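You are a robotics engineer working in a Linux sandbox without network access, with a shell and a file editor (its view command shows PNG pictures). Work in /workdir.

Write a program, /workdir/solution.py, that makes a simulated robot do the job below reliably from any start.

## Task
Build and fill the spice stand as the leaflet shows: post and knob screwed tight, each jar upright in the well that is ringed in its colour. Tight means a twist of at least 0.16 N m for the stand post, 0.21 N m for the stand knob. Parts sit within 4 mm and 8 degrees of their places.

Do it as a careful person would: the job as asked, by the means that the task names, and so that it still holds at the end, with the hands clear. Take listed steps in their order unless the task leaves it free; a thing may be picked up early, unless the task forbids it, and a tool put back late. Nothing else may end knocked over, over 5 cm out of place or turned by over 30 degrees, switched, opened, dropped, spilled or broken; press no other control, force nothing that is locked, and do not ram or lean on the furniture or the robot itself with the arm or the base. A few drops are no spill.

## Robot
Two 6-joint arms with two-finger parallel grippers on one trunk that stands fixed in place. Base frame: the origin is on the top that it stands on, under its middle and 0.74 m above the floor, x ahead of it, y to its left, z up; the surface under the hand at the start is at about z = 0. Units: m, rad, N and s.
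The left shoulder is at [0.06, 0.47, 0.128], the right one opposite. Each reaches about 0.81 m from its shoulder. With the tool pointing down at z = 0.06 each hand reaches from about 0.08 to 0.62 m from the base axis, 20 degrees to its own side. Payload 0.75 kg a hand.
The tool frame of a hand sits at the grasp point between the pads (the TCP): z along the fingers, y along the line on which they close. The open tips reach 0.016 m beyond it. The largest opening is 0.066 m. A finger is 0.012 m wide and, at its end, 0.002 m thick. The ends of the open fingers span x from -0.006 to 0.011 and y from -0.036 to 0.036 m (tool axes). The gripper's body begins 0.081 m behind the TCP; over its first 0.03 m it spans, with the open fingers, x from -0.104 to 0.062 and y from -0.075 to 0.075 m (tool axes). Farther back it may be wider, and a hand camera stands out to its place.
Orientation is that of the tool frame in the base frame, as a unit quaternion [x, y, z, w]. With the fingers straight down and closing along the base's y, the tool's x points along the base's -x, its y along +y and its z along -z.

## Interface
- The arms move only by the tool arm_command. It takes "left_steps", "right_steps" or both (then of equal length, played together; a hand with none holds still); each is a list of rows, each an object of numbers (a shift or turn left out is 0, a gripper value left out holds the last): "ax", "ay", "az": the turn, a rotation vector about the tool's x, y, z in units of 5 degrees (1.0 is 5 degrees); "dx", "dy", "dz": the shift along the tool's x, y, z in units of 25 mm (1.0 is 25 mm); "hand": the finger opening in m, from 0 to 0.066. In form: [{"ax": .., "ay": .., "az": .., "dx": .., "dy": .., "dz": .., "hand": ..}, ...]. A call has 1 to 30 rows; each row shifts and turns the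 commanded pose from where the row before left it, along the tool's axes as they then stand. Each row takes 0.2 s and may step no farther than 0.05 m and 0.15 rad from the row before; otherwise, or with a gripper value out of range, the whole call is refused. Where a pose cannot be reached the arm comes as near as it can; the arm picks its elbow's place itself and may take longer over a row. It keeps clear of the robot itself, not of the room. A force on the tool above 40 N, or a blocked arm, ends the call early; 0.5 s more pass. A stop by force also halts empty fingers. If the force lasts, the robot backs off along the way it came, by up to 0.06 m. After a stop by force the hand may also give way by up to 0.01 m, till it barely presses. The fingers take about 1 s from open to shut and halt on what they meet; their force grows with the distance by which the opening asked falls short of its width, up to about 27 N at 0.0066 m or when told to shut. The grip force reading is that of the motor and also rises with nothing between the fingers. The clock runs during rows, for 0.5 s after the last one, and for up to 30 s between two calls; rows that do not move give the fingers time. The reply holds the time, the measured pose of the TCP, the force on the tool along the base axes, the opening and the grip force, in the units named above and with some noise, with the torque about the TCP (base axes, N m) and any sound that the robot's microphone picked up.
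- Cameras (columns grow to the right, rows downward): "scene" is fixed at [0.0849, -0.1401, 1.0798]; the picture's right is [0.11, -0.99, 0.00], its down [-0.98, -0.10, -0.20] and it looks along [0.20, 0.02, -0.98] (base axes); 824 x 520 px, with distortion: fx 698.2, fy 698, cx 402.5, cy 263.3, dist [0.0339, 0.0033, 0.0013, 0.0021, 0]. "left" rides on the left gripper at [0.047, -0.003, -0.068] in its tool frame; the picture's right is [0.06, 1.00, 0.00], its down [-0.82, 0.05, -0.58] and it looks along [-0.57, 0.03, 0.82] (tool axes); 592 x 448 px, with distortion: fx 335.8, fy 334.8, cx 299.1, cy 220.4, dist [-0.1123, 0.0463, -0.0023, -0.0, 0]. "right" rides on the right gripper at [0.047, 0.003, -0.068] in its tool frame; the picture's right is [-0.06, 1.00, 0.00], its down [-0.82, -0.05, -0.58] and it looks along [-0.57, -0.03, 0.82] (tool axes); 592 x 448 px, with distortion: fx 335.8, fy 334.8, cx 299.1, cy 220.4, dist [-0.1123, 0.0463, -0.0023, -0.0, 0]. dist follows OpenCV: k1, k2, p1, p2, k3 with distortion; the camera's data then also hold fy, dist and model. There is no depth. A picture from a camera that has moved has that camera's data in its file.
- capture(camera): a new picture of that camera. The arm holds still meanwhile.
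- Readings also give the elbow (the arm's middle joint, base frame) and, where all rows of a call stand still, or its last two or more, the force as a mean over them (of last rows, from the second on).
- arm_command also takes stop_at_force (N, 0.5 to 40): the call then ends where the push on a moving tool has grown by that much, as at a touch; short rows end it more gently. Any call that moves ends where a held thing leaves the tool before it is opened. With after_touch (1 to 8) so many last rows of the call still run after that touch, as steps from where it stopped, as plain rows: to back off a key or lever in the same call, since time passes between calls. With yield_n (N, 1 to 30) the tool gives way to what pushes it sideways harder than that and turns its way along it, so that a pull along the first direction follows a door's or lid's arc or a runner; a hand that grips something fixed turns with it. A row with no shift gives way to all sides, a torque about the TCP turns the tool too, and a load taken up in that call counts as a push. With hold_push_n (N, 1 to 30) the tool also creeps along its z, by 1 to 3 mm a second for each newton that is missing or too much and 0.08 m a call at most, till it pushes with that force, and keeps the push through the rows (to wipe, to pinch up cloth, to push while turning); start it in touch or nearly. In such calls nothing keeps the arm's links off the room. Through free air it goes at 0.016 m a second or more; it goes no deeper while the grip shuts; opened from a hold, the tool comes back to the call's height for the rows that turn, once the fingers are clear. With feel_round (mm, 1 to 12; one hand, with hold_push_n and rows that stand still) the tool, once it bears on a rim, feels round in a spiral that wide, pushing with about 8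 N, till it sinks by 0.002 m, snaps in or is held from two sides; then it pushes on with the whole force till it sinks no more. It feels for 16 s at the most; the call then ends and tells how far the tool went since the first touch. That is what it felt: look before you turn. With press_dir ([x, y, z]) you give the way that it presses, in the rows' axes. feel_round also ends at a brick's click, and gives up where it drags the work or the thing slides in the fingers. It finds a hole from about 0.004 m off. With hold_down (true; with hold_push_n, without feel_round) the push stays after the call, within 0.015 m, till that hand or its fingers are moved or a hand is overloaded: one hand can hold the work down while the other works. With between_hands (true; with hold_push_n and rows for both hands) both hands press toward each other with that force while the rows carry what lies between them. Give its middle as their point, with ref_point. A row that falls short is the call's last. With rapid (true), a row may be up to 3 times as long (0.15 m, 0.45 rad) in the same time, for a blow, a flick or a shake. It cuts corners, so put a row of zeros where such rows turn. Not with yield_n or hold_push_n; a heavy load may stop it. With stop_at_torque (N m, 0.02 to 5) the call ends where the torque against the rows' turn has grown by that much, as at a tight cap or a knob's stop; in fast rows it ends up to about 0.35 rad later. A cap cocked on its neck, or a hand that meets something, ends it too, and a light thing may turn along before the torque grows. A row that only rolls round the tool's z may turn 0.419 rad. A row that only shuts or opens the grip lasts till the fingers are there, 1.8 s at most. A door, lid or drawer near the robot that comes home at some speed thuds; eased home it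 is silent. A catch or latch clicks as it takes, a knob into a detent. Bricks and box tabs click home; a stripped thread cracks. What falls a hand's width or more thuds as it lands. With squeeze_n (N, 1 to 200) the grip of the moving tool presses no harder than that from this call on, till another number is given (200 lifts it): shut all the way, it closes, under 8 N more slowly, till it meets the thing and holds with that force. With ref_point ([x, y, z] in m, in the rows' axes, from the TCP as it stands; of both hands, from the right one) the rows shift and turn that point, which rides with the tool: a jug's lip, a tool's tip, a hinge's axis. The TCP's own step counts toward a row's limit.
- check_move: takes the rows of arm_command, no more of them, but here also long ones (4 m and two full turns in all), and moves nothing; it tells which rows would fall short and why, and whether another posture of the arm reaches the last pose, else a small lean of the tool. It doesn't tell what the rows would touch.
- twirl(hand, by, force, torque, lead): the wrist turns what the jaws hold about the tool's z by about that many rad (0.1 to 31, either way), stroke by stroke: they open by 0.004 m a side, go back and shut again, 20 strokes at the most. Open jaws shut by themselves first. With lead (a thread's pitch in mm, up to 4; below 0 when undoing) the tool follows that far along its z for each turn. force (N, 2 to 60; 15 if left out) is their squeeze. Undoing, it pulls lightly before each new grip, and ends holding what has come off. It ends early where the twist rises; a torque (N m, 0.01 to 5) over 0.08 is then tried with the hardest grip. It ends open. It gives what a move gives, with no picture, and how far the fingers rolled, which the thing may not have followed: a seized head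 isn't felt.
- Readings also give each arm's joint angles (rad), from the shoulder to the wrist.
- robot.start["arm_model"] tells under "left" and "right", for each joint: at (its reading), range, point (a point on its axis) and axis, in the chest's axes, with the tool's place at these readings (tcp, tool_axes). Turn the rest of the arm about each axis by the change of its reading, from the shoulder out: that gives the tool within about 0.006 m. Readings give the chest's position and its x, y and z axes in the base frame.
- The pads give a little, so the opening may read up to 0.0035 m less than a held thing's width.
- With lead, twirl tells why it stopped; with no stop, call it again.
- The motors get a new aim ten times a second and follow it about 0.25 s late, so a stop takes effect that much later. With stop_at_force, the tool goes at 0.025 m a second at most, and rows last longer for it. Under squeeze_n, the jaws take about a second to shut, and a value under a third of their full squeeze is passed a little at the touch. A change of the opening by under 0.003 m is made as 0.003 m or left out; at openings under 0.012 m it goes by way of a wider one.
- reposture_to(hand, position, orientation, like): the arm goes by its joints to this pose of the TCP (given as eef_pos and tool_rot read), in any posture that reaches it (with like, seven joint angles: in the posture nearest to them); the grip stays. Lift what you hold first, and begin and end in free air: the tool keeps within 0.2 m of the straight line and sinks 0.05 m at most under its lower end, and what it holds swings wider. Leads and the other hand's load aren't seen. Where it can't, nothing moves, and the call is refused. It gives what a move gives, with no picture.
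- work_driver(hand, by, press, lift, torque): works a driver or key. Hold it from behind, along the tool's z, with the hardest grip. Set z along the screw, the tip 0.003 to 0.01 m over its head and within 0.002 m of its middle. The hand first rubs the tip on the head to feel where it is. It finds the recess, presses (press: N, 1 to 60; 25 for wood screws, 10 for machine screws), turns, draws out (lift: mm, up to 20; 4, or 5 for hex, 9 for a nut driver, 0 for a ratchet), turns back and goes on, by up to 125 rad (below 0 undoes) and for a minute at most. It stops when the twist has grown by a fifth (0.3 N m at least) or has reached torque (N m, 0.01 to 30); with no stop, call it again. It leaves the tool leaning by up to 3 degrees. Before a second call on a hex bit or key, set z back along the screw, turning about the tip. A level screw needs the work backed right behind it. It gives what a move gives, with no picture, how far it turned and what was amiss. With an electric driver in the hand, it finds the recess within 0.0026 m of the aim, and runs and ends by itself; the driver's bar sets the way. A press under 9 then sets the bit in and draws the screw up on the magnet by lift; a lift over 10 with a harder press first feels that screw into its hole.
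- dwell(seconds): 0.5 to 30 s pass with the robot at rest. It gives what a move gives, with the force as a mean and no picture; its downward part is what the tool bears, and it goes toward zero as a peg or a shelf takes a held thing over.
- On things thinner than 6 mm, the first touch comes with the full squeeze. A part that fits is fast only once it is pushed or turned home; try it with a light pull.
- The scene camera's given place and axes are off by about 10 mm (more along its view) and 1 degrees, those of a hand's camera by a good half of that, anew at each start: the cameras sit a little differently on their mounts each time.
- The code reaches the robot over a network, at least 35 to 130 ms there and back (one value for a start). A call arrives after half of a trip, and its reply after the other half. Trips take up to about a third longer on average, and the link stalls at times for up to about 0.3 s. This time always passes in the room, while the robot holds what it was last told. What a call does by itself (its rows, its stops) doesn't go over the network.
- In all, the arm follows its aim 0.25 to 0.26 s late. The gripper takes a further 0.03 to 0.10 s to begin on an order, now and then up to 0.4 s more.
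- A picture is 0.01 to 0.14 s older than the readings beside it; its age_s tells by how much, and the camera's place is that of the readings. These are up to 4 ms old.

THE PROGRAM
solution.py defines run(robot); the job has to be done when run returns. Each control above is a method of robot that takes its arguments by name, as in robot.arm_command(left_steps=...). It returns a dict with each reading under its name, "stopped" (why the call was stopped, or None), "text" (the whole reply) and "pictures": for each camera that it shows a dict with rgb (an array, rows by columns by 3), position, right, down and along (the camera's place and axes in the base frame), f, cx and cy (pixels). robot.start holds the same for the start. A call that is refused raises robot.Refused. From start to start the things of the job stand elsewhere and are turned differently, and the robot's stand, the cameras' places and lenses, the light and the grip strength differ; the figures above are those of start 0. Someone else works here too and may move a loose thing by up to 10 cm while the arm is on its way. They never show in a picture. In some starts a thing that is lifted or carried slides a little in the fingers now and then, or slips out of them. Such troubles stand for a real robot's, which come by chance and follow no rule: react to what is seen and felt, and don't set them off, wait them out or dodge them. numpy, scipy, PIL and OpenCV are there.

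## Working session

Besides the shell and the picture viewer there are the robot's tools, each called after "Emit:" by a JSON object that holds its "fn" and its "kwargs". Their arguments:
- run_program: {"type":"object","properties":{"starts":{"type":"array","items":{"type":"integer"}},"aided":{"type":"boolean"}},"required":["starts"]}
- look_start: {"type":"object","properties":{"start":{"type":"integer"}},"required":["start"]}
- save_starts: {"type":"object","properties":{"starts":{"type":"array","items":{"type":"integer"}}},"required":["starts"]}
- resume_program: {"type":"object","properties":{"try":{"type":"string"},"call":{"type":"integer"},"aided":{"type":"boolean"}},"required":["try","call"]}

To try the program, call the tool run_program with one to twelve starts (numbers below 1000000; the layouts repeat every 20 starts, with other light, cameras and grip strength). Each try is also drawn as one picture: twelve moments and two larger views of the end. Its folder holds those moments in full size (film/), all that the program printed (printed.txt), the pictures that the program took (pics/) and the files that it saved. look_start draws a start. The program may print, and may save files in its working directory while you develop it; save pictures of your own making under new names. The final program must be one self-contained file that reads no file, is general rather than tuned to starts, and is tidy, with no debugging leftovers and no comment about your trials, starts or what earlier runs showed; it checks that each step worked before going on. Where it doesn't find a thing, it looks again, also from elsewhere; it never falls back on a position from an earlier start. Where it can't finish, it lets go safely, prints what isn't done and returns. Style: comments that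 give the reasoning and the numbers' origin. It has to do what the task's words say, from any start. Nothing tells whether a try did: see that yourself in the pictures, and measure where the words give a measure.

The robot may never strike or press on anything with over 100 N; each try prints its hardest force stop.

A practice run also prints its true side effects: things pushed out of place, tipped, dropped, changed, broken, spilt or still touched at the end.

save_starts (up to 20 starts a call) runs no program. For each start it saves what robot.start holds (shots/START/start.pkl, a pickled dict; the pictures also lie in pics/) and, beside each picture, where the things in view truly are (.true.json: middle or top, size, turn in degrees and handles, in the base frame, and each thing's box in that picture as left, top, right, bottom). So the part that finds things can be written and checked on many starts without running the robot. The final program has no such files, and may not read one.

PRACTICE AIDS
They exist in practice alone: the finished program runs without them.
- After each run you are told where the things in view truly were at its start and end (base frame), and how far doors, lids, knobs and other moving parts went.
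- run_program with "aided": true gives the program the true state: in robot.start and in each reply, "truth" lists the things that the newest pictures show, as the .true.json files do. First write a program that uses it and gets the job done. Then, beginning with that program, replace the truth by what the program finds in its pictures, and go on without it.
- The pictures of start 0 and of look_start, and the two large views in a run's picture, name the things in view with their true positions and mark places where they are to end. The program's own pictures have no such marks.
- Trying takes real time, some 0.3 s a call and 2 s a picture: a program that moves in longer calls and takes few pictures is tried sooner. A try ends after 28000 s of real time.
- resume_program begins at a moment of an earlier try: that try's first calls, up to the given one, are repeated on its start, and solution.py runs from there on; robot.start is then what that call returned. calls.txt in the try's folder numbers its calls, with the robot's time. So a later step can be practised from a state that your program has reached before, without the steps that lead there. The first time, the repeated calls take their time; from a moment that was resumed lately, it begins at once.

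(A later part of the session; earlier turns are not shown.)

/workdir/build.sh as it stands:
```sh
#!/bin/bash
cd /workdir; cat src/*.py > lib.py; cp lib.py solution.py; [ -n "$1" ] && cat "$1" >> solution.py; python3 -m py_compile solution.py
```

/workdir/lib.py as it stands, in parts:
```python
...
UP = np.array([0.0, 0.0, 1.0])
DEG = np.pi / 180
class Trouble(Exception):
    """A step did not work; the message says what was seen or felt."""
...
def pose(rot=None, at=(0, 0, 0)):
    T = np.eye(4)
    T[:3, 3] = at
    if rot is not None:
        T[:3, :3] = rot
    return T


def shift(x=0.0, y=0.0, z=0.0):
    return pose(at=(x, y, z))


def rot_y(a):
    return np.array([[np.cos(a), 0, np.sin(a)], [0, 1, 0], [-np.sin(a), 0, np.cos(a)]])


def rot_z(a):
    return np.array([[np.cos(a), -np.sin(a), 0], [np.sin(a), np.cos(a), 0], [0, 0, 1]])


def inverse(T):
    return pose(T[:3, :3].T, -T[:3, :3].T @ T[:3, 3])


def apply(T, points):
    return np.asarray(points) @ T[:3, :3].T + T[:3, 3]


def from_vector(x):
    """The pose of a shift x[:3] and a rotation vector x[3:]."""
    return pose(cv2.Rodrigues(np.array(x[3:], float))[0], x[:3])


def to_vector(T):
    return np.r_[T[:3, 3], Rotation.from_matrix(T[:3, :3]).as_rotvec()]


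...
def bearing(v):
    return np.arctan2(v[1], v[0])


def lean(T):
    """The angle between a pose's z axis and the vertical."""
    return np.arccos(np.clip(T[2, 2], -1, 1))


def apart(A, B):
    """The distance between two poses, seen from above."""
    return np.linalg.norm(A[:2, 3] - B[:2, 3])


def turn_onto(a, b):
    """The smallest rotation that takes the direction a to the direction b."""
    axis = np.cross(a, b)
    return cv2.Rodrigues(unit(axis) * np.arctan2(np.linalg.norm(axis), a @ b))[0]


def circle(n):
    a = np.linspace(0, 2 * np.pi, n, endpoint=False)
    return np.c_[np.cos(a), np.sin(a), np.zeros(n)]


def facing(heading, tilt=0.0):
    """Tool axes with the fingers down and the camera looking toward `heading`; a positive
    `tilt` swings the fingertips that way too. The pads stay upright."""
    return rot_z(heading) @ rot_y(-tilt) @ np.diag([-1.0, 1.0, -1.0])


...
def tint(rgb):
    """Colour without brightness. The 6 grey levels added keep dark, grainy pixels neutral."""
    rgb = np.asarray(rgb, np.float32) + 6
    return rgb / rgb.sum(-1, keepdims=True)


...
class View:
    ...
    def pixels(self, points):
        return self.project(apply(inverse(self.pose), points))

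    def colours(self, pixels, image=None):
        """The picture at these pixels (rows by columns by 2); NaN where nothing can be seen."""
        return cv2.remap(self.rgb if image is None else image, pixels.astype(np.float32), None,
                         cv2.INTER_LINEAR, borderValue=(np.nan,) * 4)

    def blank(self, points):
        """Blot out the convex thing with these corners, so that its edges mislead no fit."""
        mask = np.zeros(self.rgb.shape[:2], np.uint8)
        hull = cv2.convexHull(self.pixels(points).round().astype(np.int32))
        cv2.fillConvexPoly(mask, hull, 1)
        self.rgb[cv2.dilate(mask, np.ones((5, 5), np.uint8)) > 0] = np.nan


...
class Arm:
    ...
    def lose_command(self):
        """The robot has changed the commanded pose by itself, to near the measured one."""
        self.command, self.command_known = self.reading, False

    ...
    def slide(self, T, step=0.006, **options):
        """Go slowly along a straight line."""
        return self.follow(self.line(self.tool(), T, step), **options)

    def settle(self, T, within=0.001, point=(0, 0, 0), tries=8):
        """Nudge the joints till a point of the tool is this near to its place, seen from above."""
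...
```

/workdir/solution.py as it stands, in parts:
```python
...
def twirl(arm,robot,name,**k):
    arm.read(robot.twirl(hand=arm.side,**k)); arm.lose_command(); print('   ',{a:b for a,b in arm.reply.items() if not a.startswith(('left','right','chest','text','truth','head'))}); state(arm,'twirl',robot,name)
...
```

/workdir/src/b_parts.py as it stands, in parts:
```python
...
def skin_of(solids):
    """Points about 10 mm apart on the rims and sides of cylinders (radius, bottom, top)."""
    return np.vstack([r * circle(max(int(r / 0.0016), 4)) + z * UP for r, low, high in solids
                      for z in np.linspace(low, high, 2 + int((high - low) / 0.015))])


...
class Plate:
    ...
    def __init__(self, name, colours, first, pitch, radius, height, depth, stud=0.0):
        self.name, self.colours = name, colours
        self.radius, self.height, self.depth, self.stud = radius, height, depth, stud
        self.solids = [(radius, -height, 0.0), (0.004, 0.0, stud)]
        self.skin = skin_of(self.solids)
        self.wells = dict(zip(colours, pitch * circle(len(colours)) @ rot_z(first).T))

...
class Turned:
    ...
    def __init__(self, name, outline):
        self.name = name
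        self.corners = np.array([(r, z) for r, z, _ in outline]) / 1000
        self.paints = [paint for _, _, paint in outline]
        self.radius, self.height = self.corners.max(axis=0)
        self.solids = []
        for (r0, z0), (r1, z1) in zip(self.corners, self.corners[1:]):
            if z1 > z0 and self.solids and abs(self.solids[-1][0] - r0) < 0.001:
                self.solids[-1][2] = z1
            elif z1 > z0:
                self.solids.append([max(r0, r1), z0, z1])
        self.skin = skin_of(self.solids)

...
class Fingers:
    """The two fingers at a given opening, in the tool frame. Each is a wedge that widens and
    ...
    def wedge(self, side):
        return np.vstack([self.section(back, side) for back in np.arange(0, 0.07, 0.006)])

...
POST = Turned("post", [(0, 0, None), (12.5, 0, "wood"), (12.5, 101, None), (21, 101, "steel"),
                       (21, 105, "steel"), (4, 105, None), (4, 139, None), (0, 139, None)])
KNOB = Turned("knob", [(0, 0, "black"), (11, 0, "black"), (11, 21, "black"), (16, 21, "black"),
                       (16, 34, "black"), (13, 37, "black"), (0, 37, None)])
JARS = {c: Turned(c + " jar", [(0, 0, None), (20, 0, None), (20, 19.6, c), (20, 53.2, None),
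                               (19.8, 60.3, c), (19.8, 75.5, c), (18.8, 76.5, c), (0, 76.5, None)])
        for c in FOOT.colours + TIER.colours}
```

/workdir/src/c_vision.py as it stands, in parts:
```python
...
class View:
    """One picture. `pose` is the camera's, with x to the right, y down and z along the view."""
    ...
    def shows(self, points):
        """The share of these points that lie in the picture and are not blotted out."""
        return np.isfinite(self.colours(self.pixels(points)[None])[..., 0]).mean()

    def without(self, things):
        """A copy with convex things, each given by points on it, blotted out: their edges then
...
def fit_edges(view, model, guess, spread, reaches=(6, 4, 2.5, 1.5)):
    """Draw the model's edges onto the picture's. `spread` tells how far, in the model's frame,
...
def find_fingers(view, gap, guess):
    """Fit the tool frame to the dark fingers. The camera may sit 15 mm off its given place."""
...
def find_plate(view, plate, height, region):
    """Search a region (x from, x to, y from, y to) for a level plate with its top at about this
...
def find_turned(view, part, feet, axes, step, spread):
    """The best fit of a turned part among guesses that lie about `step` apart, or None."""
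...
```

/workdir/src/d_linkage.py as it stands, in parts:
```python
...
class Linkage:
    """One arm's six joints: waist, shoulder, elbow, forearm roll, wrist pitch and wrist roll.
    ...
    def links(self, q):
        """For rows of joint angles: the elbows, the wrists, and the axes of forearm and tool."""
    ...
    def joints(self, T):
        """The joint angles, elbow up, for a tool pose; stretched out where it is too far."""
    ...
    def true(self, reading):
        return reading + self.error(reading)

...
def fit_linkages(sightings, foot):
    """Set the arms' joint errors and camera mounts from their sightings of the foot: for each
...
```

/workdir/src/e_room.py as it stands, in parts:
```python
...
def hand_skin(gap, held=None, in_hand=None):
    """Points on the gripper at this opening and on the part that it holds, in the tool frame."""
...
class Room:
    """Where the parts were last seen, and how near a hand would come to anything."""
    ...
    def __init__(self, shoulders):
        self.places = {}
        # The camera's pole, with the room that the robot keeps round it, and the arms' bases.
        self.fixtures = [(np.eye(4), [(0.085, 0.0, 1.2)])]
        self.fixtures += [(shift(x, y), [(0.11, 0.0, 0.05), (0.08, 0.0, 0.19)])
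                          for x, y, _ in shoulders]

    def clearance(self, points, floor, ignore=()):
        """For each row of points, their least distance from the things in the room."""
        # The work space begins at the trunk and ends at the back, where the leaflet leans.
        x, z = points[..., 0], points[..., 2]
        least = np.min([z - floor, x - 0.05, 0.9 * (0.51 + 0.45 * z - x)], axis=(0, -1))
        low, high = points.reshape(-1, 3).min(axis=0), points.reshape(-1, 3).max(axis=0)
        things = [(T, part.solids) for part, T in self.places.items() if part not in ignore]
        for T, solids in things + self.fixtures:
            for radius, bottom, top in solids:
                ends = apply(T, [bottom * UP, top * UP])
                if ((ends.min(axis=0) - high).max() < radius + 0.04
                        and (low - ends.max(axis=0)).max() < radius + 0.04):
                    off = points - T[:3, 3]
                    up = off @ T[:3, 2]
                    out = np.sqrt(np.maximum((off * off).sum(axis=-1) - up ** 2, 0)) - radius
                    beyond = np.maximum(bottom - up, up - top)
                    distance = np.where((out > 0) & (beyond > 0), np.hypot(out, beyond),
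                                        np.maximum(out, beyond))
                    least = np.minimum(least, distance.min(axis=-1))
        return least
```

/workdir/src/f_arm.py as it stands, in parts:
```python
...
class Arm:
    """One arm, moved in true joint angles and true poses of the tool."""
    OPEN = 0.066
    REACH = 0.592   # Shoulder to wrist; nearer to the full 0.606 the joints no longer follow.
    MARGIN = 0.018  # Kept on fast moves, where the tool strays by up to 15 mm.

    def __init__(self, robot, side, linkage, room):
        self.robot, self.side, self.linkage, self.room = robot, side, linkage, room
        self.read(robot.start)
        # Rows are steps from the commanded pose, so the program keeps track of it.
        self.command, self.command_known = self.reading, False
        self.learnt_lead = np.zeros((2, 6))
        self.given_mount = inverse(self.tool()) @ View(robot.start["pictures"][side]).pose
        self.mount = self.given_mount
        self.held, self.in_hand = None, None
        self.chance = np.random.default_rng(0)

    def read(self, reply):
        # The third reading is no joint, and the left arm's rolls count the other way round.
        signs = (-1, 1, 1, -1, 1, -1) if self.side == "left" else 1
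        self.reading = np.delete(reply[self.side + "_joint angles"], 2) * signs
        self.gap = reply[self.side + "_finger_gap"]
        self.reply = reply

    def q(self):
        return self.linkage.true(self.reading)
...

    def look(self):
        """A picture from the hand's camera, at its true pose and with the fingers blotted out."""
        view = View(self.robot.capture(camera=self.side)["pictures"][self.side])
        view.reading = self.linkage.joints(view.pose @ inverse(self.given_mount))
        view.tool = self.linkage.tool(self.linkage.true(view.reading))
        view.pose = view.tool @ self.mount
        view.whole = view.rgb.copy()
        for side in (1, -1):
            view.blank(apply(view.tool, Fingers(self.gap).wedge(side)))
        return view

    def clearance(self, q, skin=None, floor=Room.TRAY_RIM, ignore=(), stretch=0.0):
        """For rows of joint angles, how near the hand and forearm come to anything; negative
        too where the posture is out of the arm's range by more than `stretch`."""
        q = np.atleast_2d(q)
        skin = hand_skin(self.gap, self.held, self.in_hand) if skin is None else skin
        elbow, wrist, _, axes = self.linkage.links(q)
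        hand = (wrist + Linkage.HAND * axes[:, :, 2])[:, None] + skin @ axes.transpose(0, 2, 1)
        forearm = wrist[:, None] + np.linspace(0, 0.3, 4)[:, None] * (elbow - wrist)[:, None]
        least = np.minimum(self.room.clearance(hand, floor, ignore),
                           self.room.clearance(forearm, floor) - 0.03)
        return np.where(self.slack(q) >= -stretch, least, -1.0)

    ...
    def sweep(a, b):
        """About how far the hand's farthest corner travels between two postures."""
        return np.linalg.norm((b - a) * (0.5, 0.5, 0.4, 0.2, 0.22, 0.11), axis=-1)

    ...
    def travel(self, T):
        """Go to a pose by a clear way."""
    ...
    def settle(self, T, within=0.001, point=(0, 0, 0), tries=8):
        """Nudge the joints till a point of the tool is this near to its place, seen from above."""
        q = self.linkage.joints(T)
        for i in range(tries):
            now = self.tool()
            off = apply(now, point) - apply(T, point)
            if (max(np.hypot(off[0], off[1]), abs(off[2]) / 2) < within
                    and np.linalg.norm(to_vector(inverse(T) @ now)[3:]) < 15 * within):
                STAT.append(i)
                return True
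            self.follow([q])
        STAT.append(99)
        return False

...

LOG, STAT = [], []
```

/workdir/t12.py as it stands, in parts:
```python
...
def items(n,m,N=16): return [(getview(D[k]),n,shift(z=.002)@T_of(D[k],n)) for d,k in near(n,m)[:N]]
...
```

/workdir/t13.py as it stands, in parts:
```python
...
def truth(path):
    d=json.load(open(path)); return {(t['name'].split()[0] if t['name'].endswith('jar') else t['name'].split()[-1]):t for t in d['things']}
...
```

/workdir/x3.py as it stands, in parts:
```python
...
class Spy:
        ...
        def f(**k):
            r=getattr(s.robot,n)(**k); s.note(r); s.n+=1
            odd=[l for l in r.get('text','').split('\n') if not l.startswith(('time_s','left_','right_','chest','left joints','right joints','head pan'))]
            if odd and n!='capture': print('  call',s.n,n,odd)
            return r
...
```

```bash
cd /workdir && python3 - <<'EOF'
def sub(path, old, new):
    s=open(path).read(); assert s.count(old)==1,(path,old,s.count(old)); open(path,'w').write(s.replace(old,new))
sub('src/e_room.py','''        self.places = {}
''','''        self.places, self.hands = {}, {}
        self.stand = {FOOT}  # The parts that are in place, and so move as one.
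''')
sub('src/e_room.py','''    def clearance(self, points, floor, ignore=()):''','''    def put(self, part, T):
        """Record a sighting. A lean under 3 degrees is taken for the error of the fit."""
        if lean(T) < 3 * DEG or part in self.stand:
            T = pose(rot_z(bearing(T[:, 0])), apply(T, part.middle) - part.middle)
        if part in self.stand:
            T[2, 3] = self.places[part][2, 3]
            move = T @ inverse(self.places[part])
            self.places.update({p: move @ self.places[p] for p in self.stand})
        self.places[part] = T

    def clearance(self, points, floor, ignore=()):''')
sub('src/e_room.py','''        for T, solids in things + self.fixtures:''','''        things += [(T, [(0.11, -0.21, -0.066), (0.05, -0.066, 0.016)])
                   for side, T in self.hands.items() if side not in ignore]
        for T, solids in things + self.fixtures:''')
sub('src/b_parts.py','''        self.solids = [(radius, -height, 0.0), (0.004, 0.0, stud)]
''','''        self.solids = [(radius, -height, 0.0), (0.004, 0.0, stud)]
        self.middle = np.zeros(3)
''')
sub('src/b_parts.py','''        self.solids = []
''','''        self.middle = 0.6 * self.height * UP  # Of what is painted, and so of what a fit rests on.
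        self.solids = []
''')
sub('src/b_parts.py','''        for c in FOOT.colours + TIER.colours}
''','''        for c in FOOT.colours + TIER.colours}

# For each part: the plate that it goes on, its place in that plate's frame, and how far above
# that place it first meets the stud or the well's rim.
SEATS = {POST: (FOOT, np.eye(4), FOOT.stud),
         TIER: (FOOT, shift(z=0.105 + TIER.height), 0.034),
         KNOB: (TIER, np.eye(4), 0.014)}
SEATS.update({JARS[colour]: (plate, shift(*(well - plate.depth * UP)), plate.depth)
              for plate in (FOOT, TIER) for colour, well in plate.wells.items()})
''')
sub('src/f_arm.py','''        self.reply = reply
''','''        self.reply = reply
        self.room.hands[self.side] = self.tool()
''')
sub('src/f_arm.py','''        """A picture from the hand's camera, at its true pose and with the fingers blotted out."""
        view = View(self.robot.capture(camera=self.side)["pictures"][self.side])
        view.reading = self.linkage.joints(view.pose @ inverse(self.given_mount))
        view.tool = self.linkage.tool(self.linkage.true(view.reading))
        view.pose = view.tool @ self.mount
        view.whole = view.rgb.copy()
        for side in (1, -1):
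            view.blank(apply(view.tool, Fingers(self.gap).wedge(side)))
        return view
''','''        """A picture from the hand's camera, at its true pose and with the fingers blotted out."""
        view = self.capture()
        view.tool = self.linkage.tool(self.linkage.true(self.reading_of(view)))
        view.pose = view.tool @ self.mount
        return view.without(apply(view.tool, Fingers(self.gap).wedge(side)) for side in (1, -1))
''')
sub('src/f_arm.py','''    def look(self):''','''    def capture(self):
        reply = self.robot.capture(camera=self.side)
        return View(reply["pictures"][self.side])

    def reading_of(self, view):
        """The joint readings for a picture: its camera's place gives them with more digits."""
        return self.linkage.joints(view.pose @ inverse(self.given_mount))

    def look(self):''')
sub('src/f_arm.py','''        least = np.minimum(self.room.clearance(hand, floor, ignore),
                           self.room.clearance(forearm, floor) - 0.03)''','''        least = np.minimum(self.room.clearance(hand, floor, (self.side, *ignore)),
                           self.room.clearance(forearm, floor, [self.side]) - 0.03)''')
sub('src/f_arm.py','''                STAT.append(i)
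''','')
sub('src/f_arm.py','''        STAT.append(99)
''','')
sub('src/f_arm.py','''        for i in range(tries):''','''        for _ in range(tries):''')
sub('src/f_arm.py','''

LOG, STAT = [], []
''','''
    def park(self):
        """Wait high up before the own shoulder, out of the other arm's way and the camera's."""
        T = pose(facing(0), self.linkage.shoulder + (0.19, 0, 0.14))
        if np.linalg.norm(self.tool()[:3, 3] - T[:3, 3]) > 0.03:
            self.travel(T)

    def shapes(self):
        """Convex hulls that hold the upper arm, the forearm and the hand."""
        elbow, wrist = (a[0] for a in self.linkage.links(self.q()[None])[:2])
        ball = 0.05 * np.vstack([circle(8), UP, -UP])
        return [np.vstack([a + ball, b + ball]) for a, b in
                ((self.linkage.shoulder, elbow), (elbow, wrist))] + [
                    apply(self.tool(), hand_skin(self.gap))]

''')
EOF
rm src/g_job.py
cat > src/g_lookout.py <<'EOF'
# ---------------------------------------------------------------------------------------------
# Knowing where the parts are

def grid(x, y, step, z=(0, 0)):
    """Points this far apart that fill the spans in x, y and z."""
    spans = (np.linspace(a, b, 1 + int(round((b - a) / step))) for a, b in (x, y, z))
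    return np.stack(np.meshgrid(*spans), axis=-1).reshape(-1, 3)


class Lookout:
    """Keeps the room's record true. `unsure` holds the parts that no hand's camera has seen at
    their recorded place, or that one has missed there."""
    TABLE = (0.08, 0.58), (-0.68, 0.58)  # As far as the arms reach, in x and in y.

    def __init__(self, robot, room, arms):
        self.robot, self.room, self.places, self.arms = robot, room, room.places, arms
        self.scene_fix = np.eye(4)
        self.unsure = set(SEATS)

    def make_way(self, arm=None):
        for other in self.arms:
            if other is not arm:
                other.park()

    def scene(self):
        view = View(self.robot.capture(camera="scene")["pictures"]["scene"])
        view.pose = self.scene_fix @ view.pose
        return view.without([shape for arm in self.arms for shape in arm.shapes()]
                            + [apply(T, skin_of(solids[:1])) for T, solids in self.room.fixtures[1:]])

    def viewpoints(self, arm, target, distances, slants):
        """Clear postures in which the camera sees the target just short of the fingertips (27
        degrees from the tool's axis), and where the camera then is."""
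        outward, tools = bearing(target - arm.linkage.shoulder), []
        for turn, slant, distance in itertools.product(range(-150, 151, 25), slants, distances):
            axes = facing(outward + turn * DEG, (slant - 27) * DEG)
            eye = target + distance * rot_z(outward + turn * DEG) @ rot_y(-slant * DEG) @ UP
            tools.append(pose(axes, eye - axes @ arm.mount[:3, 3]))
        q = np.array([arm.linkage.joints(T) for T in tools])
        # The fingers stay above the post's height, in case a part stands where none is recorded.
        clear = (arm.clearance(q) > 0.04) & (np.array(tools)[:, 2, 3] > 0.17)
        return q[clear], (np.array(tools) @ arm.mount)[clear, :3, 3]

    def sight_foot(self, arm):
        """Fit the camera's mount to the fingers, and the foot to nine very different views."""
        self.make_way(arm)
        x, y, _ = target = self.places[FOOT][:3, 3]
        q, _ = self.viewpoints(arm, target, (0.24, 0.3, 0.36), (10, 22, 34, 46, 58))
        if not len(q):
            raise Trouble(f"the {arm.side} hand can't get a view of the foot")
        chosen = [q[arm.sweep(q, np.median(q, axis=0)).argmin()]]
        while len(chosen) < 9:
            chosen.append(q[np.min([arm.sweep(q, c) for c in chosen], axis=0).argmax()])
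        views, mounts = [], []
        while chosen:
            nearest = chosen.pop(int(arm.sweep(np.array(chosen), arm.q()).argmin()))
            arm.travel(arm.linkage.tool(nearest))
            views.append(arm.capture())
            mounts.append(to_vector(inverse(arm.linkage.tool(arm.reading)) @ views[-1].pose))
        arm.given_mount = from_vector(np.mean(mounts, axis=0))
        # In the mean of the pictures only the fingers stay sharp.
        steady = copy.copy(views[0])
        steady.rgb, steady.pose = np.mean([v.rgb for v in views], axis=0), arm.given_mount
        fingers = find_fingers(steady, arm.gap, np.eye(4))
        if fingers.hits < 50:
            raise Trouble(f"the {arm.side} camera doesn't show its fingers clearly")
        arm.mount, sightings = inverse(fingers.pose) @ arm.given_mount, []
        for view in views:
            reading = arm.reading_of(view)
            view.pose = arm.linkage.tool(reading) @ arm.mount
            fit = find_plate(view, FOOT, FOOT.height, (x - 0.18, x + 0.18, y - 0.18, y + 0.18))
            if fit.hits > 120:
                fit.pose = inverse(view.pose) @ fit.pose
                sightings.append((reading, fit))
        if len(sightings) < 5:
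            raise Trouble(f"the {arm.side} camera saw the foot too seldom")
        return sightings

    def calibrate(self):
        """Calibrate both arms and the scene camera on the foot, and make a first record."""
        self.make_way()
        self.scene_fix = np.eye(4)
        before = self.anywhere(self.scene(), FOOT)
        if not before:
            raise Trouble("the foot is not to be seen")
        self.places[FOOT] = shift(z=FOOT.height)
        self.room.put(FOOT, before.pose)
        sightings = {arm: self.sight_foot(arm) for arm in self.arms}
        foot, worst = fit_linkages(sightings, self.places[FOOT])
        self.make_way()
        view = self.scene()
        after = self.anywhere(view, FOOT)
        if not after or apart(before.pose, after.pose) > 0.004 or worst > 5:
            raise Trouble("the views of the foot don't agree")
        self.room.put(FOOT, foot)
        self.scene_fix = shift(*(foot - after.pose)[:3, 3])
        view.pose = self.scene_fix @ view.pose
        for part in (TIER, *JARS.values(), POST, KNOB):
            fit = self.anywhere(view, part)
            if fit:
                self.room.put(part, fit.pose)

    def uncovered(self, view, part):
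        """The view without the parts that may stand before this one."""
        T, eye = self.places[part], view.pose
        things = {**self.places, **{arm.held: arm.tool() @ arm.in_hand
                                    for arm in self.arms if arm.held}}
        hulls = []
        for other, S in things.items():
            higher = apply(S, other.middle)[2] > apply(T, part.middle)[2]
            if Plate in (type(part), type(other)):
                covers = higher
            else:
                covers = other not in self.places or apart(S, eye) < apart(T, eye)
            if covers and other is not part:
                hulls += [apply(S, skin_of([solid])) for solid in other.solids]
        return view.without(hulls)

    def near(self, view, part, reach=0.012):
        """The fit of a part within this reach of its recorded place, or None; and the share of
        its edges that would show there."""
        T, view = self.places[part], self.uncovered(view, part)
        edges = part.edges(apply(inverse(T), view.pose[:3, 3]))[0]
        shown = view.shows(apply(T, edges))
        if shown * len(edges) < 25:
            return None, shown
        distance = np.linalg.norm(apply(T, part.middle) - view.pose[:3, 3])
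        if isinstance(part, Plate):
            spread = [0.005, 0.005, 0.002, 0.008, 0.008, 0.05]
            starts = sorted(grid((-reach, reach), (-reach, reach), reach / 2), key=np.linalg.norm)
            for start in starts:
                fit = fit_edges(view, part, shift(*start) @ T, spread, (10, 5, 3, 1.5))
                if fit.hits >= 20 and fit.share > 0.6:
                    return fit, shown
            return None, shown
        step = np.clip(distance / 60, 0.002, 0.004)
        feet = T[:3, 3] + grid((-reach, reach), (-reach, reach), step)
        fit = find_turned(view, part, feet, 0 * feet + T[:3, 2], step,
                          [0.01, 0.01, 0.003, 0.04, 0.04, 1e-6])
        return (fit if fit and fit.share > 0.45 else None), shown

    def anywhere(self, view, part, wrong=()):
        """Search the table for a part, standing or lying, except at places known to be wrong."""
        if isinstance(part, Plate):
            fit = find_plate(view, part, part.height + 0.002, np.ravel(self.TABLE))
            return fit if fit.hits > 100 else None
        # Other parts and the dark insides of the wells could be taken for it.
        plates = [(p, self.places[p]) for p in (FOOT, TIER) if p in self.places]
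        view = view.without(
            [apply(T, p.skin) for p, T in self.places.items() if isinstance(p, Turned)]
            + [apply(T, well + 0.021 * circle(12)) for p, T in plates for well in p.wells.values()])
        fits = []
        for step, axes in ((0.004, [UP]), (0.007, circle(24))):
            spots = grid(*self.TABLE, step) + 0.003 * UP
            for T in wrong:
                spots = spots[np.linalg.norm(spots[:, :2] - apply(T, part.middle)[:2], axis=1) > 0.02]
            for plate, T in plates:
                over = np.linalg.norm(spots[:, :2] - T[:2, 3], axis=1) < plate.radius
                spots[over, 2] = T[2, 3]
            feet = np.vstack([spots + (1 - axis[2]) * (part.radius * UP - part.height / 2 * axis)
                              for axis in axes])
            loose = 0.02 if len(axes) == 1 else 0.15
            fit = find_turned(view, part, feet, np.repeat(axes, len(spots), axis=0), step,
                              [0.01, 0.01, loose / 15, loose, loose, 1e-6])
            fits += [fit] if fit and fit.share > 0.4 else []
            if fit and fit.share > 0.65:
                break
        return max(fits, key=lambda f: f.share, default=None)

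    def review(self, view, parts):
        """Bring the record of these parts up to date from a hand camera's picture."""
        for part in parts:
            if part in self.places:
                fit, shown = self.near(view, part, 0.016 if part in self.unsure else 0.008)
                if fit and shown > 0.35:
                    self.room.put(part, fit.pose)
                    self.unsure.discard(part)
                elif shown > 0.7:
                    self.unsure.add(part)

    def loose_parts(self, around, reach):
        return [p for p, T in self.places.items()
                if p not in self.room.stand and apart(T, around) < reach]

    def views_of(self, target, ignore=(), distance=0.27):
        """Pictures of a point from two sides by each hand in turn, the nearer hand first."""
        for arm in sorted(self.arms, key=lambda a: np.linalg.norm(target - a.linkage.shoulder)):
            self.make_way(arm)
            q, eyes = self.viewpoints(arm, target, [distance], (20, 35, 50))
            if len(q):
                rays = target + np.linspace(0.02, 0.6, 20)[:, None] * (eyes - target)[:, None]
                hidden = self.room.clearance(rays, -1, (arm.side, *ignore)) < 0.01
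                cost = hidden + 0.3 * arm.sweep(q, arm.q()) + 0.1 * abs(q[:, 5])
                for _ in range(2):
                    best = q[cost.argmin()]
                    cost += 2 * (arm.sweep(q, best) < 0.15)
                    arm.travel(arm.linkage.tool(best))
                    yield arm.look()

    def inspect(self, part):
        """Go and look at a part and what stands round it; tells whether it is there."""
        self.unsure.add(part)
        for view in self.views_of(apply(self.places[part], part.middle), [part]):
            self.review(view, {part, *self.loose_parts(self.places[part], 0.2)})
            if part not in self.unsure:
                return True
        return False

    def search_views(self, last):
        """The scene from above, then the table bit by bit from where a part was last known."""
        self.make_way()
        yield self.scene()
        for target in sorted(grid((0.2, 0.44), (-0.6, 0.48), 0.24),
                             key=lambda p: np.linalg.norm(p - last)):
            yield from itertools.islice(self.views_of(target, distance=0.36), 1)
            yield self.scene()

    def find(self, part):
        """Search for a part that is not where it was thought to be."""
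        last, wrong = self.places.get(part, self.places[FOOT]), []
        for view in self.search_views(last[:3, 3]):
            for _ in range(2):
                self.places.pop(part, None)
                fit = self.anywhere(view, part, wrong)
                if not fit:
                    break
                self.room.put(part, fit.pose)
                if self.inspect(part):
                    return
                wrong.append(fit.pose)
        self.places.pop(part, None)
        raise Trouble(f"the {part.name} is not to be found")

    def make_sure(self):
        while self.unsure:
            part = min(self.unsure, key=lambda p: (p not in self.places, p.name))
            if not (part in self.places and self.inspect(part)):
                self.find(part)

    def measure_held(self, arm, view):
        """Measure how a turned part sits in the fingers: it may have slid, or swung about the
        line between the pads."""
        part, feet, axes = arm.held, [], []
        for swing in np.arange(-24, 25, 4) * DEG:
            T = view.tool @ shift(z=0.008) @ pose(rot_y(swing)) @ shift(z=-0.008) @ arm.in_hand
            feet.append(T[:3, 3] + grid((-0.008, 0.008), (0, 0), 0.002, (-0.01, 0.02))
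                        @ view.tool[:3, :3].T)
            axes.append(0 * feet[-1] + T[:3, 2])
        fit = find_turned(view, part, np.vstack(feet), np.vstack(axes), 0.002,
                          [0.005] * 3 + [0.06, 0.06, 1e-6])
        if not fit or fit.share < 0.45:
            raise Trouble(f"the {part.name} is not seen in the fingers")
        arm.in_hand = inverse(view.tool) @ fit.pose


EOF
cat > src/h_plan.py <<'EOF'
# ---------------------------------------------------------------------------------------------
# Choosing grips

class Grip:
    """A way to hold a part: its pose in the tool frame, its width between the pads, the openings
    before it is taken and after it is let go, and how much less this grip is liked (in m of
    clearance)."""

    def __init__(self, in_hand, width, wide, narrow, cost=0.0):
        self.in_hand, self.width = in_hand, width
        self.wide, self.narrow, self.cost = wide, narrow, cost


def grip_at(point, axes, pad):
    """A part's pose in the tool frame, with this spot of the pads at this point of the part."""
    return inverse(pose(axes, point - axes @ pad))


def grips(part, tilts):
    if part is TIER:
        # By the wall between two wells, with the middle of the tier before the camera and the
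        # fingertips 11 mm down in the wells.
        wells = list(TIER.wells.values())
        return [Grip(grip_at((a + b) / 2, facing(bearing(-a - b)), (0.003, 0, Fingers.TIP - 0.011)),
                     0.025, 0.042, 0.040) for a, b in zip(wells, np.roll(wells, 1, axis=0))]
    # The post's flange and the lower edge of the knob's head lie 10 mm behind the fingertips
    # and on the wrist's axis, ready to be turned. A jar's upper half lies on the pads' middle.
    height, width, pad = {POST: (0.103, 0.042, (0, 0, 0.004)), KNOB: (0.021, 0.032, (0, 0, 0.004))
                          }.get(part, (0.056, 0.040, (0.003, 0, 0.008)))
    # At a tilt of 10 degrees the camera sees a jar's side, and its well under it.
    return [Grip(grip_at(height * UP, facing(0, tilt * DEG), pad), width, width + 0.02,
                 width + 0.012, 0.0001 * abs(tilt - 10)) for tilt in tilts]


def best_posture(arm, part, T, in_hand, gap, rise):
    """The tool's pose for holding a part at T, and a rating of the room that the hand has there
    and on its way straight down from `rise` above; None where it has none. A turned part may be
    taken from any side."""
    if isinstance(part, Plate):
        sides = [T]
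    else:
        axes = turn_onto(UP, T[:3, 2])
        if lean(T) > 10 * DEG:
            axes = axes @ rot_z(bearing(T[:3, 2]))  # The first side has the pads level.
        sides = [pose(axes @ rot_z(a), T[:3, 3]) for a in np.arange(0, 360, 15) * DEG]
    tools = np.array(sides) @ inverse(in_hand)
    q = np.array([[arm.linkage.joints(shift(z=z) @ tool) for z in (0, rise / 3, rise)]
                  for tool in tools])
    slack = arm.slack(q.reshape(-1, 6)).reshape(-1, 3)
    inside = (slack[:, 0] > 0) & (slack[:, 2] > -arm.STRETCH)
    if not inside.any():
        return None, -1.0
    tools, q, slack = tools[inside], q[inside], slack[inside].min(axis=1)
    clear = arm.clearance(q.reshape(-1, 6), hand_skin(gap), Room.TRAY_FLOOR, [part], arm.STRETCH)
    clear = clear.reshape(-1, 3).min(axis=1)
    rating = (np.minimum(clear, 0.014) + 0.3 * np.minimum(slack, 0.02)
              - 0.0015 * abs(q[:, 0, 5]) - 0.003 * arm.sweep(q[:, 0], arm.q()).clip(0, 0.3))
    k = np.where(clear > 0.003, rating, -1).argmax()
    return (tools[k], rating[k]) if clear[k] > 0.003 else (None, -1.0)


def best_move(arms, part, start, end, tilts):
    """The rating, arm and grip for taking a part from one pose to another, or None."""
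    moves = []
    for arm, grip in itertools.product(arms, grips(part, tilts)):
        put, at_end = best_posture(arm, part, end, grip.in_hand, grip.narrow, 0.035)
        if put is not None:
            take, at_start = best_posture(arm, part, start, grip.in_hand, grip.wide, 0.05)
            if take is not None:
                moves.append((min(at_start, at_end) - grip.cost, arm, grip))
    return max(moves, key=lambda m: m[0], default=None)


EOF
python3 - <<'EOF'
def sub(path, old, new):
    s=open(path).read(); assert s.count(old)==1,(path,old,s.count(old)); open(path,'w').write(s.replace(old,new))
sub('/workdir/src/f_arm.py','''    MARGIN = 0.018''','''    STRETCH = 0.008  # Beyond that reach, for a moment and with less accuracy.
    MARGIN = 0.018''')
EOF
./build.sh; cat > t14.py <<'EOF'
from dbg import *
from t13 import truth
class R: pass
def setup(s):
    r=R(); r.start=pickle.load(open(f'shots/{s}/start.pkl','rb')); tr=truth(f'shots/{s}/pics/000_scene.true.json')
    sh={"left": (0.06, 0.47, 0.128), "right": (0.06, -0.47, 0.128)}
    room=Room(sh.values()); arms=[Arm(r,k,Linkage(v),room) for k,v in sh.items()]
    for a in arms:
        a.reading=a.linkage.joints(pose(facing(0), a.linkage.shoulder + (0.19, 0, 0.14))); room.hands[a.side]=a.tool()
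    P=room.places
    P[FOOT]=pose(rot_z(tr['foot']['yaw']*DEG),tr['foot']['centre'][:2]+[0.028])
    P[TIER]=pose(rot_z(tr['tier']['yaw']*DEG),tr['tier']['centre'][:2]+[0.024])
    for c in JARS: P[JARS[c]]=shift(*tr[c]['centre'][:2],0.004)
    P[POST]=shift(*tr['post']['centre'][:2],0.004)
    P[KNOB]=shift(*(tr['knob']['centre'][:2] if 'knob' in tr else np.array(tr['post']['centre'][:2])-(0.11,0)),0.004)
    return room,arms
def goal(P,p): return P[SEATS[p][0]]@SEATS[p][1]
if __name__=='__main__':
  for s in map(int,sys.argv[1:]):
    room,arms=setup(s); P=room.places; out=[]; t=time.time()
    def do(p,tilts):
        m=best_move(arms,p,P[p],goal(P,p),tilts); return m
    def note(p,m):
        out.append(f"{p.name.split()[0]}:"+(f"{m[1].side[0]}{np.arccos(-m[2].in_hand[2,2])/DEG:.0f}/{m[0]*1000:.0f}" if m else 'RELAY')); P[p]=goal(P,p)
    note(POST,do(POST,[0]))
    for plate in (FOOT,TIER):
        if plate is TIER: note(TIER,do(TIER,[0])); note(KNOB,do(KNOB,[0]))
        todo=sorted([JARS[c] for c in plate.colours],key=lambda j:goal(P,j)[1,3])
        while todo:
            for j in todo:
                m=do(j,[10,20,30,40,0])
                if m: break
            if not m: j=todo[0]
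            todo.remove(j); note(j,m)
    print(s,round(time.time()-t),*out,flush=True)
EOF
python3 t14.py 0 1 2 3 4 13 16 19 17 10
```

```text
0 2 post:r0/18 green:r30/11 brown:r10/18 white:r40/7 yellow:l20/16 red:l30/16 blue:l30/16 tier:r0/14 knob:r0/14 teal:l40/4 orange:l40/3 black:l30/17 purple:l40/14 pink:RELAY
1 2 post:r0/18 green:r40/9 brown:r10/18 white:r40/5 yellow:l20/16 red:l30/16 blue:l30/16 tier:r0/13 knob:r0/14 teal:l40/4 orange:l40/3 black:l30/17 purple:l40/14 pink:RELAY
2 2 post:r0/18 green:r40/3 brown:r20/17 yellow:l20/16 red:l30/16 blue:l20/14 white:RELAY tier:r0/13 knob:r0/14 teal:l40/4 orange:l40/3 black:l30/17 purple:l40/14 pink:RELAY
3 3 post:r0/18 brown:r30/17 yellow:l10/18 red:l30/16 blue:l20/14 green:RELAY white:RELAY tier:r0/14 knob:r0/14 pink:l40/12 teal:l40/13 orange:l40/13 black:l20/18 purple:l30/16
4 3 post:r0/18 brown:r30/15 yellow:l10/18 red:l30/16 blue:l30/15 green:RELAY white:RELAY tier:r0/14 knob:r0/14 pink:l40/12 teal:l40/13 orange:l40/13 black:l20/18 purple:l30/16
13 2 post:r0/18 brown:r30/17 yellow:l10/18 red:l30/16 blue:l30/16 green:RELAY white:RELAY tier:r0/14 knob:r0/14 pink:l40/10 teal:l40/14 orange:l40/12 black:l20/18 purple:l30/14
16 2 post:r0/14 brown:l20/16 yellow:l10/18 red:l10/17 blue:l30/15 green:RELAY white:RELAY tier:r0/14 knob:RELAY pink:l30/14 teal:l30/15 orange:l30/13 black:l10/19 purple:l20/17
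19 3 post:r0/14 brown:l20/16 yellow:l10/17 red:l10/17 blue:l30/15 green:RELAY white:RELAY tier:r0/14 knob:RELAY pink:l30/14 teal:l30/15 orange:l30/13 black:l10/19 purple:l20/17
17 2 post:r0/18 green:r40/9 brown:r20/17 yellow:l20/16 red:l30/15 blue:l30/16 white:RELAY tier:r0/13 knob:r0/14 teal:l40/3 orange:l40/2 black:l30/16 purple:l40/14 pink:RELAY
10 2 post:r0/18 green:r40/5 brown:r20/17 yellow:l20/16 red:l30/16 blue:l20/14 white:RELAY tier:r0/13 knob:r0/14 teal:l40/4 orange:l40/3 black:l30/17 purple:l40/14 pink:RELAY
```

```bash
cd /workdir && cat > src/i_job.py <<'EOF'
# ---------------------------------------------------------------------------------------------
# The job

class Job:
    SHOULDERS = {"left": (0.06, 0.47, 0.128), "right": (0.06, -0.47, 0.128)}
    TWIST = {POST: 0.22, KNOB: 0.28}  # A third over the least that counts as tight, in N m.
    PITCH = 1.25                      # Of an M8 thread, in mm.
    TILTS = (0, 10, 20, 30, 40)

    def __init__(self, robot):
        self.robot, self.room = robot, Room(self.SHOULDERS.values())
        self.places = self.room.places
        self.arms = [Arm(robot, side, Linkage(at), self.room)
                     for side, at in self.SHOULDERS.items()]
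        self.lookout = Lookout(robot, self.room, self.arms)

    def seat(self, part):
        plate, place, _ = SEATS[part]
        return self.places[plate] @ place

    def posture(self, arm, part, T, in_hand, gap, rise):
        tool, _ = best_posture(arm, part, T, in_hand, gap, rise)
        if tool is None:
            raise Trouble(f"the {arm.side} hand has no room for the {part.name}")
        return tool

    def see(self, arm, part, others=()):
        """Measure a part and others from where the hand is; all must be where they were."""
        self.lookout.unsure.add(part)
        self.lookout.review(arm.look(), {part, *others})
        if self.lookout.unsure:
            raise Trouble("not where expected: " + names(self.lookout.unsure))

    def pick(self, arm, part, grip):
        def tool():
            return self.posture(arm, part, self.places[part], grip.in_hand, grip.wide, 0.05)

        self.lookout.make_way(arm)
        arm.grip(grip.wide)
        arm.travel(shift(z=0.06) @ tool())
        self.see(arm, part, self.lookout.loose_parts(self.places[part], 0.12))
        T = tool()
        arm.travel(shift(z=0.05) @ T)
        if arm.slide(T, stop_at_force=20):
            raise Trouble(f"the hand met something on its way down to the {part.name}")
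        for _ in range(3):
            arm.settle(T, 0.001)
            self.see(arm, part)
            T = tool()
            if apart(T, arm.tool()) < (0.001 if part in self.TWIST else 0.002):
                break
        arm.grip(0.0)
        arm.held, arm.grip_used = part, grip
        arm.in_hand = inverse(arm.tool()) @ self.places.pop(part)
        self.check_hold(arm)
        arm.slide(shift(z=0.05) @ arm.tool())
        self.check_hold(arm)

    def check_hold(self, arm):
        # The pads give by up to 3.5 mm, and their slope takes up to 3 mm more.
        if not -0.009 < arm.gap - arm.grip_used.width < 0.003:
            raise Trouble(f"the fingers stand {arm.gap * 1000:.0f} mm apart: "
                          f"they don't hold the {arm.held.name}")

    def sight(self, arm):
        """The held part's pose and its seat's, from one picture."""
        plate, place, _ = SEATS[arm.held]
        view = arm.look()
        self.check_hold(arm)
        self.lookout.measure_held(arm, view)
        fit, shown = self.lookout.near(view, plate, 0.008)
        if fit:
            self.room.put(plate, fit.pose)
        elif shown > 0.2:
            self.lookout.unsure.add(plate)
            raise Trouble(f"the {plate.name} is not where it was")
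        return view.tool @ arm.in_hand, (fit.pose if fit else self.places[plate]) @ place

    def align(self, arm):
        """Bring the held part 5 mm over its stud or well. Gives the tool's pose for its seat."""
        part, height = arm.held, SEATS[arm.held][2] + 0.005

        def tool(seat):
            return self.posture(arm, part, seat, arm.in_hand, arm.grip_used.narrow, height)

        arm.travel(shift(z=height + 0.025) @ tool(self.seat(part)))
        for attempt in range(7):
            held, seat = self.sight(arm)
            T = tool(seat)
            x, y, z = apply(inverse(seat), held[:3, 3])
            # The chamfers catch 2 mm; ask for less at first.
            if (np.hypot(x, y) < 0.0008 + 0.0002 * attempt and abs(z - height) < 0.004
                    and lean(inverse(seat) @ held) < 2.5 * DEG):
                return T
            arm.slide(shift(z=height) @ T)
            arm.settle(shift(z=height) @ T, 0.0006, arm.in_hand[:3, 3])
        raise Trouble(f"the {part.name} can't be brought over its place")

    def let_go(self, arm, T):
        """Open the fingers and rise; the part is then expected at T."""
        part = arm.held
        arm.grip(arm.grip_used.narrow)
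        arm.held = None
        self.room.put(part, T)
        self.lookout.unsure.add(part)
        arm.slide(shift(z=0.04) @ arm.tool())

    def check_seat(self, view, part):
        """Accept a part that is within 3 mm and 5 degrees of its seat."""
        plate, place, _ = SEATS[part]
        on, fit = self.lookout.near(view, plate, 0.008)[0], self.lookout.near(view, part, 0.006)[0]
        if not fit:
            raise Trouble(f"the {part.name} is not seen in its place")
        off = inverse((on.pose if on else self.places[plate]) @ place) @ fit.pose
        if np.linalg.norm(off[:3, 3]) > 0.003 or lean(off) > 5 * DEG:
            self.room.put(part, fit.pose)
            raise Trouble(f"the {part.name} is {np.linalg.norm(off[:3, 3]) * 1000:.0f} mm and "
                          f"{lean(off) / DEG:.0f} degrees from its place")
        self.places[part] = self.seat(part)
        self.room.stand.add(part)
        self.lookout.unsure.discard(part)

    def put_jar(self, arm):
        jar = arm.held
        for _ in range(3):
            T = self.align(arm)
            arm.slide(T, free=False, stop_at_force=15)
            held, seat = self.sight(arm)
            # From 5 mm over the well's floor the jar is guided, and may drop the rest.
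            if apply(inverse(seat), held[:3, 3])[2] < 0.005:
                self.let_go(arm, seat)
                return self.check_seat(arm.look(), jar)
            arm.slide(shift(z=0.03) @ T)
        raise Trouble(f"the {jar.name} doesn't go into its well")

    def screw(self, arm):
        part, entry = arm.held, SEATS[arm.held][2]
        for _ in range(3):
            T = self.align(arm)
            # The thread begins 5.5 mm over the seat. Aiming 3 mm deeper presses with about 5 N.
            arm.slide(shift(z=0.0025) @ T, free=False, stop_at_force=20)
            held, seat = self.sight(arm)
            if apply(inverse(seat), held[:3, 3])[2] < entry - 0.004:
                break
            arm.slide(shift(z=0.03) @ T)
        else:
            raise Trouble(f"the {part.name} doesn't go onto its stud")
        grip, arm.held = arm.grip_used, None
        self.room.put(part, held)
        for _ in range(8):
            arm.read(self.robot.twirl(hand=arm.side, by=31, force=20, lead=self.PITCH,
                                      torque=self.TWIST[part]))
            arm.lose_command()
            stopped = arm.reply["stopped"]
            view = arm.look()
            self.lookout.review(view, [SEATS[part][0], part])
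            if stopped:
                break
            T = self.posture(arm, part, self.places[part], grip.in_hand, grip.narrow, 0.0)
            arm.settle(T, 0.001)
        arm.slide(shift(z=0.03) @ arm.tool())
        self.check_seat(arm.look(), part)

    def put_aside(self, arm, spot):
        part = arm.held

        def tool():
            return self.posture(arm, part, spot, arm.in_hand, arm.grip_used.narrow, 0.03)

        arm.travel(shift(z=0.035) @ tool())
        self.lookout.measure_held(arm, arm.look())
        T = tool()
        arm.slide(shift(z=0.012) @ T)
        arm.slide(shift(z=-0.002) @ T, free=False, stop_at_force=12)
        self.let_go(arm, spot)
        self.see(arm, part)

    def spare_spots(self, part):
        """Places where a part can stand on a flat, bare surface: those of one tint all round in
        the scene camera's picture, away from all that is recorded."""
        self.lookout.make_way()
        view = self.lookout.scene()
        spots = grid((0.19, 0.45), (-0.4, 0.4), 0.01) + 0.002 * UP
        rings = np.vstack([r * circle(16) for r in np.array([0.3, 0.7, 1]) * (part.radius + 0.014)])
        tints = tint(view.colours(view.pixels(spots[:, None] + rings)))
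        even = np.nan_to_num(abs(tints - tints.mean(axis=1, keepdims=True)).max(axis=(1, 2)), nan=1)
        room = self.room.clearance(spots[:, None] + 0.015 * UP, -1, [part]) - part.radius
        return spots[(even < 0.035) & (room > 0.025)]

    def relay(self, part):
        """Stand a jar where an arm can take it on to its well."""
        spots, moves = self.spare_spots(part), []
        reach = np.max([np.linalg.norm(spots - a.linkage.shoulder, axis=1) for a in self.arms], axis=0)
        while len(spots) and len(moves) < 3:
            spot = shift(*spots[reach.argmin()])
            rest = np.linalg.norm(spots - spot[:3, 3], axis=1) > 0.04
            spots, reach = spots[rest], reach[rest]
            first = best_move(self.arms, part, self.places[part], spot, self.TILTS)
            second = first and best_move(self.arms, part, spot, self.seat(part), self.TILTS)
            if second:
                moves.append((min(first[0], second[0]), *first[1:], spot))
        if not moves:
            raise Trouble(f"there is no way to bring the {part.name} to its place")
        _, arm, grip, spot = max(moves, key=lambda m: m[0])
        self.pick(arm, part, grip)
        self.put_aside(arm, spot)

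    def fill(self, plate):
        todo = sorted((JARS[c] for c in plate.colours), key=lambda j: self.seat(j)[1, 3])
        for jar in todo:
            move = best_move(self.arms, jar, self.places[jar], self.seat(jar), self.TILTS)
            if not move or move[0] < 0.006:
                self.relay(jar)
                move = best_move(self.arms, jar, self.places[jar], self.seat(jar), self.TILTS)
            self.pick(move[1], jar, move[2])
            self.put_jar(move[1])


def names(parts):
    return ", ".join(sorted(part.name for part in parts))


EOF
cat > spy.py <<'EOF'

import pickle, time, traceback
np.set_printoptions(precision=4, suppress=True, linewidth=220)
class Spy:
    def __init__(s,robot): s.robot=robot; s.start=robot.start; s.Refused=robot.Refused; s.truth={}; s.note(robot.start); s.n=0; s.t=0
    def note(s,r):
        for t in r.get('truth',[]): s.truth[t['name']]=t
    def __getattr__(s,n):
        def f(**k):
            r=getattr(s.robot,n)(**k); s.note(r); s.n+=1; s.t=r.get('time_s',s.t)
            odd=[l for l in r.get('text','').split('\n') if not l.startswith(('time_s','left_','right_','chest','left joints','right joints','head pan'))]
            if odd and n!='capture': print('    call',s.n,n,odd)
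            return r
        return f
    def of(s,part):
        key=part.name.split()[0]
        c=[t for k,t in s.truth.items() if key in k.split() and 'tray' not in k and (k.endswith('jar') or k.endswith(key))]
        return c[0] if c else None
SPY=None
def err(part,T):
    t=SPY.of(part)
    if not t or T is None: return ''
    c=apply(T,{FOOT:(0,0,-0.006),TIER:(0,0,-0.01)}.get(part,(0,0,part.height/2)))
    return f"err {((c-t['centre'])*1000).round().astype(int)} tilt {lean(T)/DEG:.1f}/{t['tilt']}"+(f" yaw {bearing(T[:,0])/DEG:.1f}/{t['yaw']}" if isinstance(part,Plate) else '')
def nm(a):
    if isinstance(a,Arm): return a.side
    if hasattr(a,'name'): return a.name
    if isinstance(a,Grip): return f'tilt{np.arccos(-a.in_hand[2,2])/DEG:.0f}'
    if isinstance(a,np.ndarray) and a.shape==(4,4): return str(a[:3,3].round(3))
    return ''
def trace(cls,name,after=None,head=True):
    f=getattr(cls,name)
    def g(self,*a,**k):
        if head: print(f'[{SPY.n} t{SPY.t:.0f} cpu{time.process_time():.0f}]',name,*[nm(x) for x in a],flush=True)
        r=f(self,*a,**k)
        if after: after(self,r,*a)
        return r
    setattr(cls,name,g)
def a_near(self,r,view,part,*a):
    f,sh=r; print(f'      {SPY.n} near',part.name,f'shown {sh:.2f}',*( (f.hits,f'{f.share:.2f}',f'p{getattr(f,"paint",0):.2f}',err(part,f.pose)) if f else ('NONE',)))
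def a_any(self,f,view,part,*a):
    print(f'      {SPY.n} anywhere',part.name,*( (f.hits,f'{f.share:.2f}',err(part,f.pose)) if f else ('NONE',)))
def a_held(self,r,arm,view):
    print(f'      {SPY.n} held',(arm.in_hand[:3,3]*1000).round(1),arm.in_hand[:3,2].round(3),'gap',arm.gap,err(arm.held,view.tool@arm.in_hand))
def a_sight(self,r,arm):
    o=inverse(r[1])@r[0]; print(f'    {SPY.n} sight off',((r[0]-r[1])[:3,3]*1000).round(1),f'{lean(o)/DEG:.1f} deg','F',arm.reply[arm.side+'_contact_force'])
def a_seat(self,r,view,part):
    t=SPY.of(part); f=SPY.of(SEATS[part][0]); print('    SEATED',part.name,t and (t['centre'],t['tilt']),f and (f['centre'],f['yaw']))
def spy(robot):
    global SPY
    SPY=Spy(robot)
    for n in ('pick','put_jar','screw','put_aside','relay','put_tier','recover','tighten','take_off'):
        if hasattr(Job,n): trace(Job,n)
    for n in ('inspect','find','calibrate','survey'):
        if hasattr(Lookout,n): trace(Lookout,n)
    trace(Lookout,'near',a_near,False); trace(Lookout,'anywhere',a_any,False); trace(Lookout,'measure_held',a_held,False)
    trace(Job,'sight',a_sight,False); trace(Job,'check_seat',a_seat,False)
    f=globals()['fit_linkages']
    def g(s,foot):
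        t=time.process_time(); r=f(s,foot); print('   calib',[len(v) for v in s.values()],round(r[1],1),err(FOOT,r[0]),[(a.linkage.offsets/DEG).round(1) for a in s],round(time.process_time()-t,1)); return r
    globals()['fit_linkages']=g
    return SPY
EOF
cat > x4.py <<'EOF'
def run(robot):
    robot=spy(robot); job=Job(robot)
    try:
        job.lookout.calibrate(); job.lookout.make_sure()
        job.fill(FOOT)
    except Exception: traceback.print_exc(file=__import__('sys').stdout)
EOF
cat > build.sh <<'EOF'
#!/bin/bash
cd /workdir; cat src/*.py > lib.py; cat lib.py "$@" > solution.py; python3 -m py_compile solution.py
EOF
./build.sh spy.py x4.py
```

```text
(no output)
```

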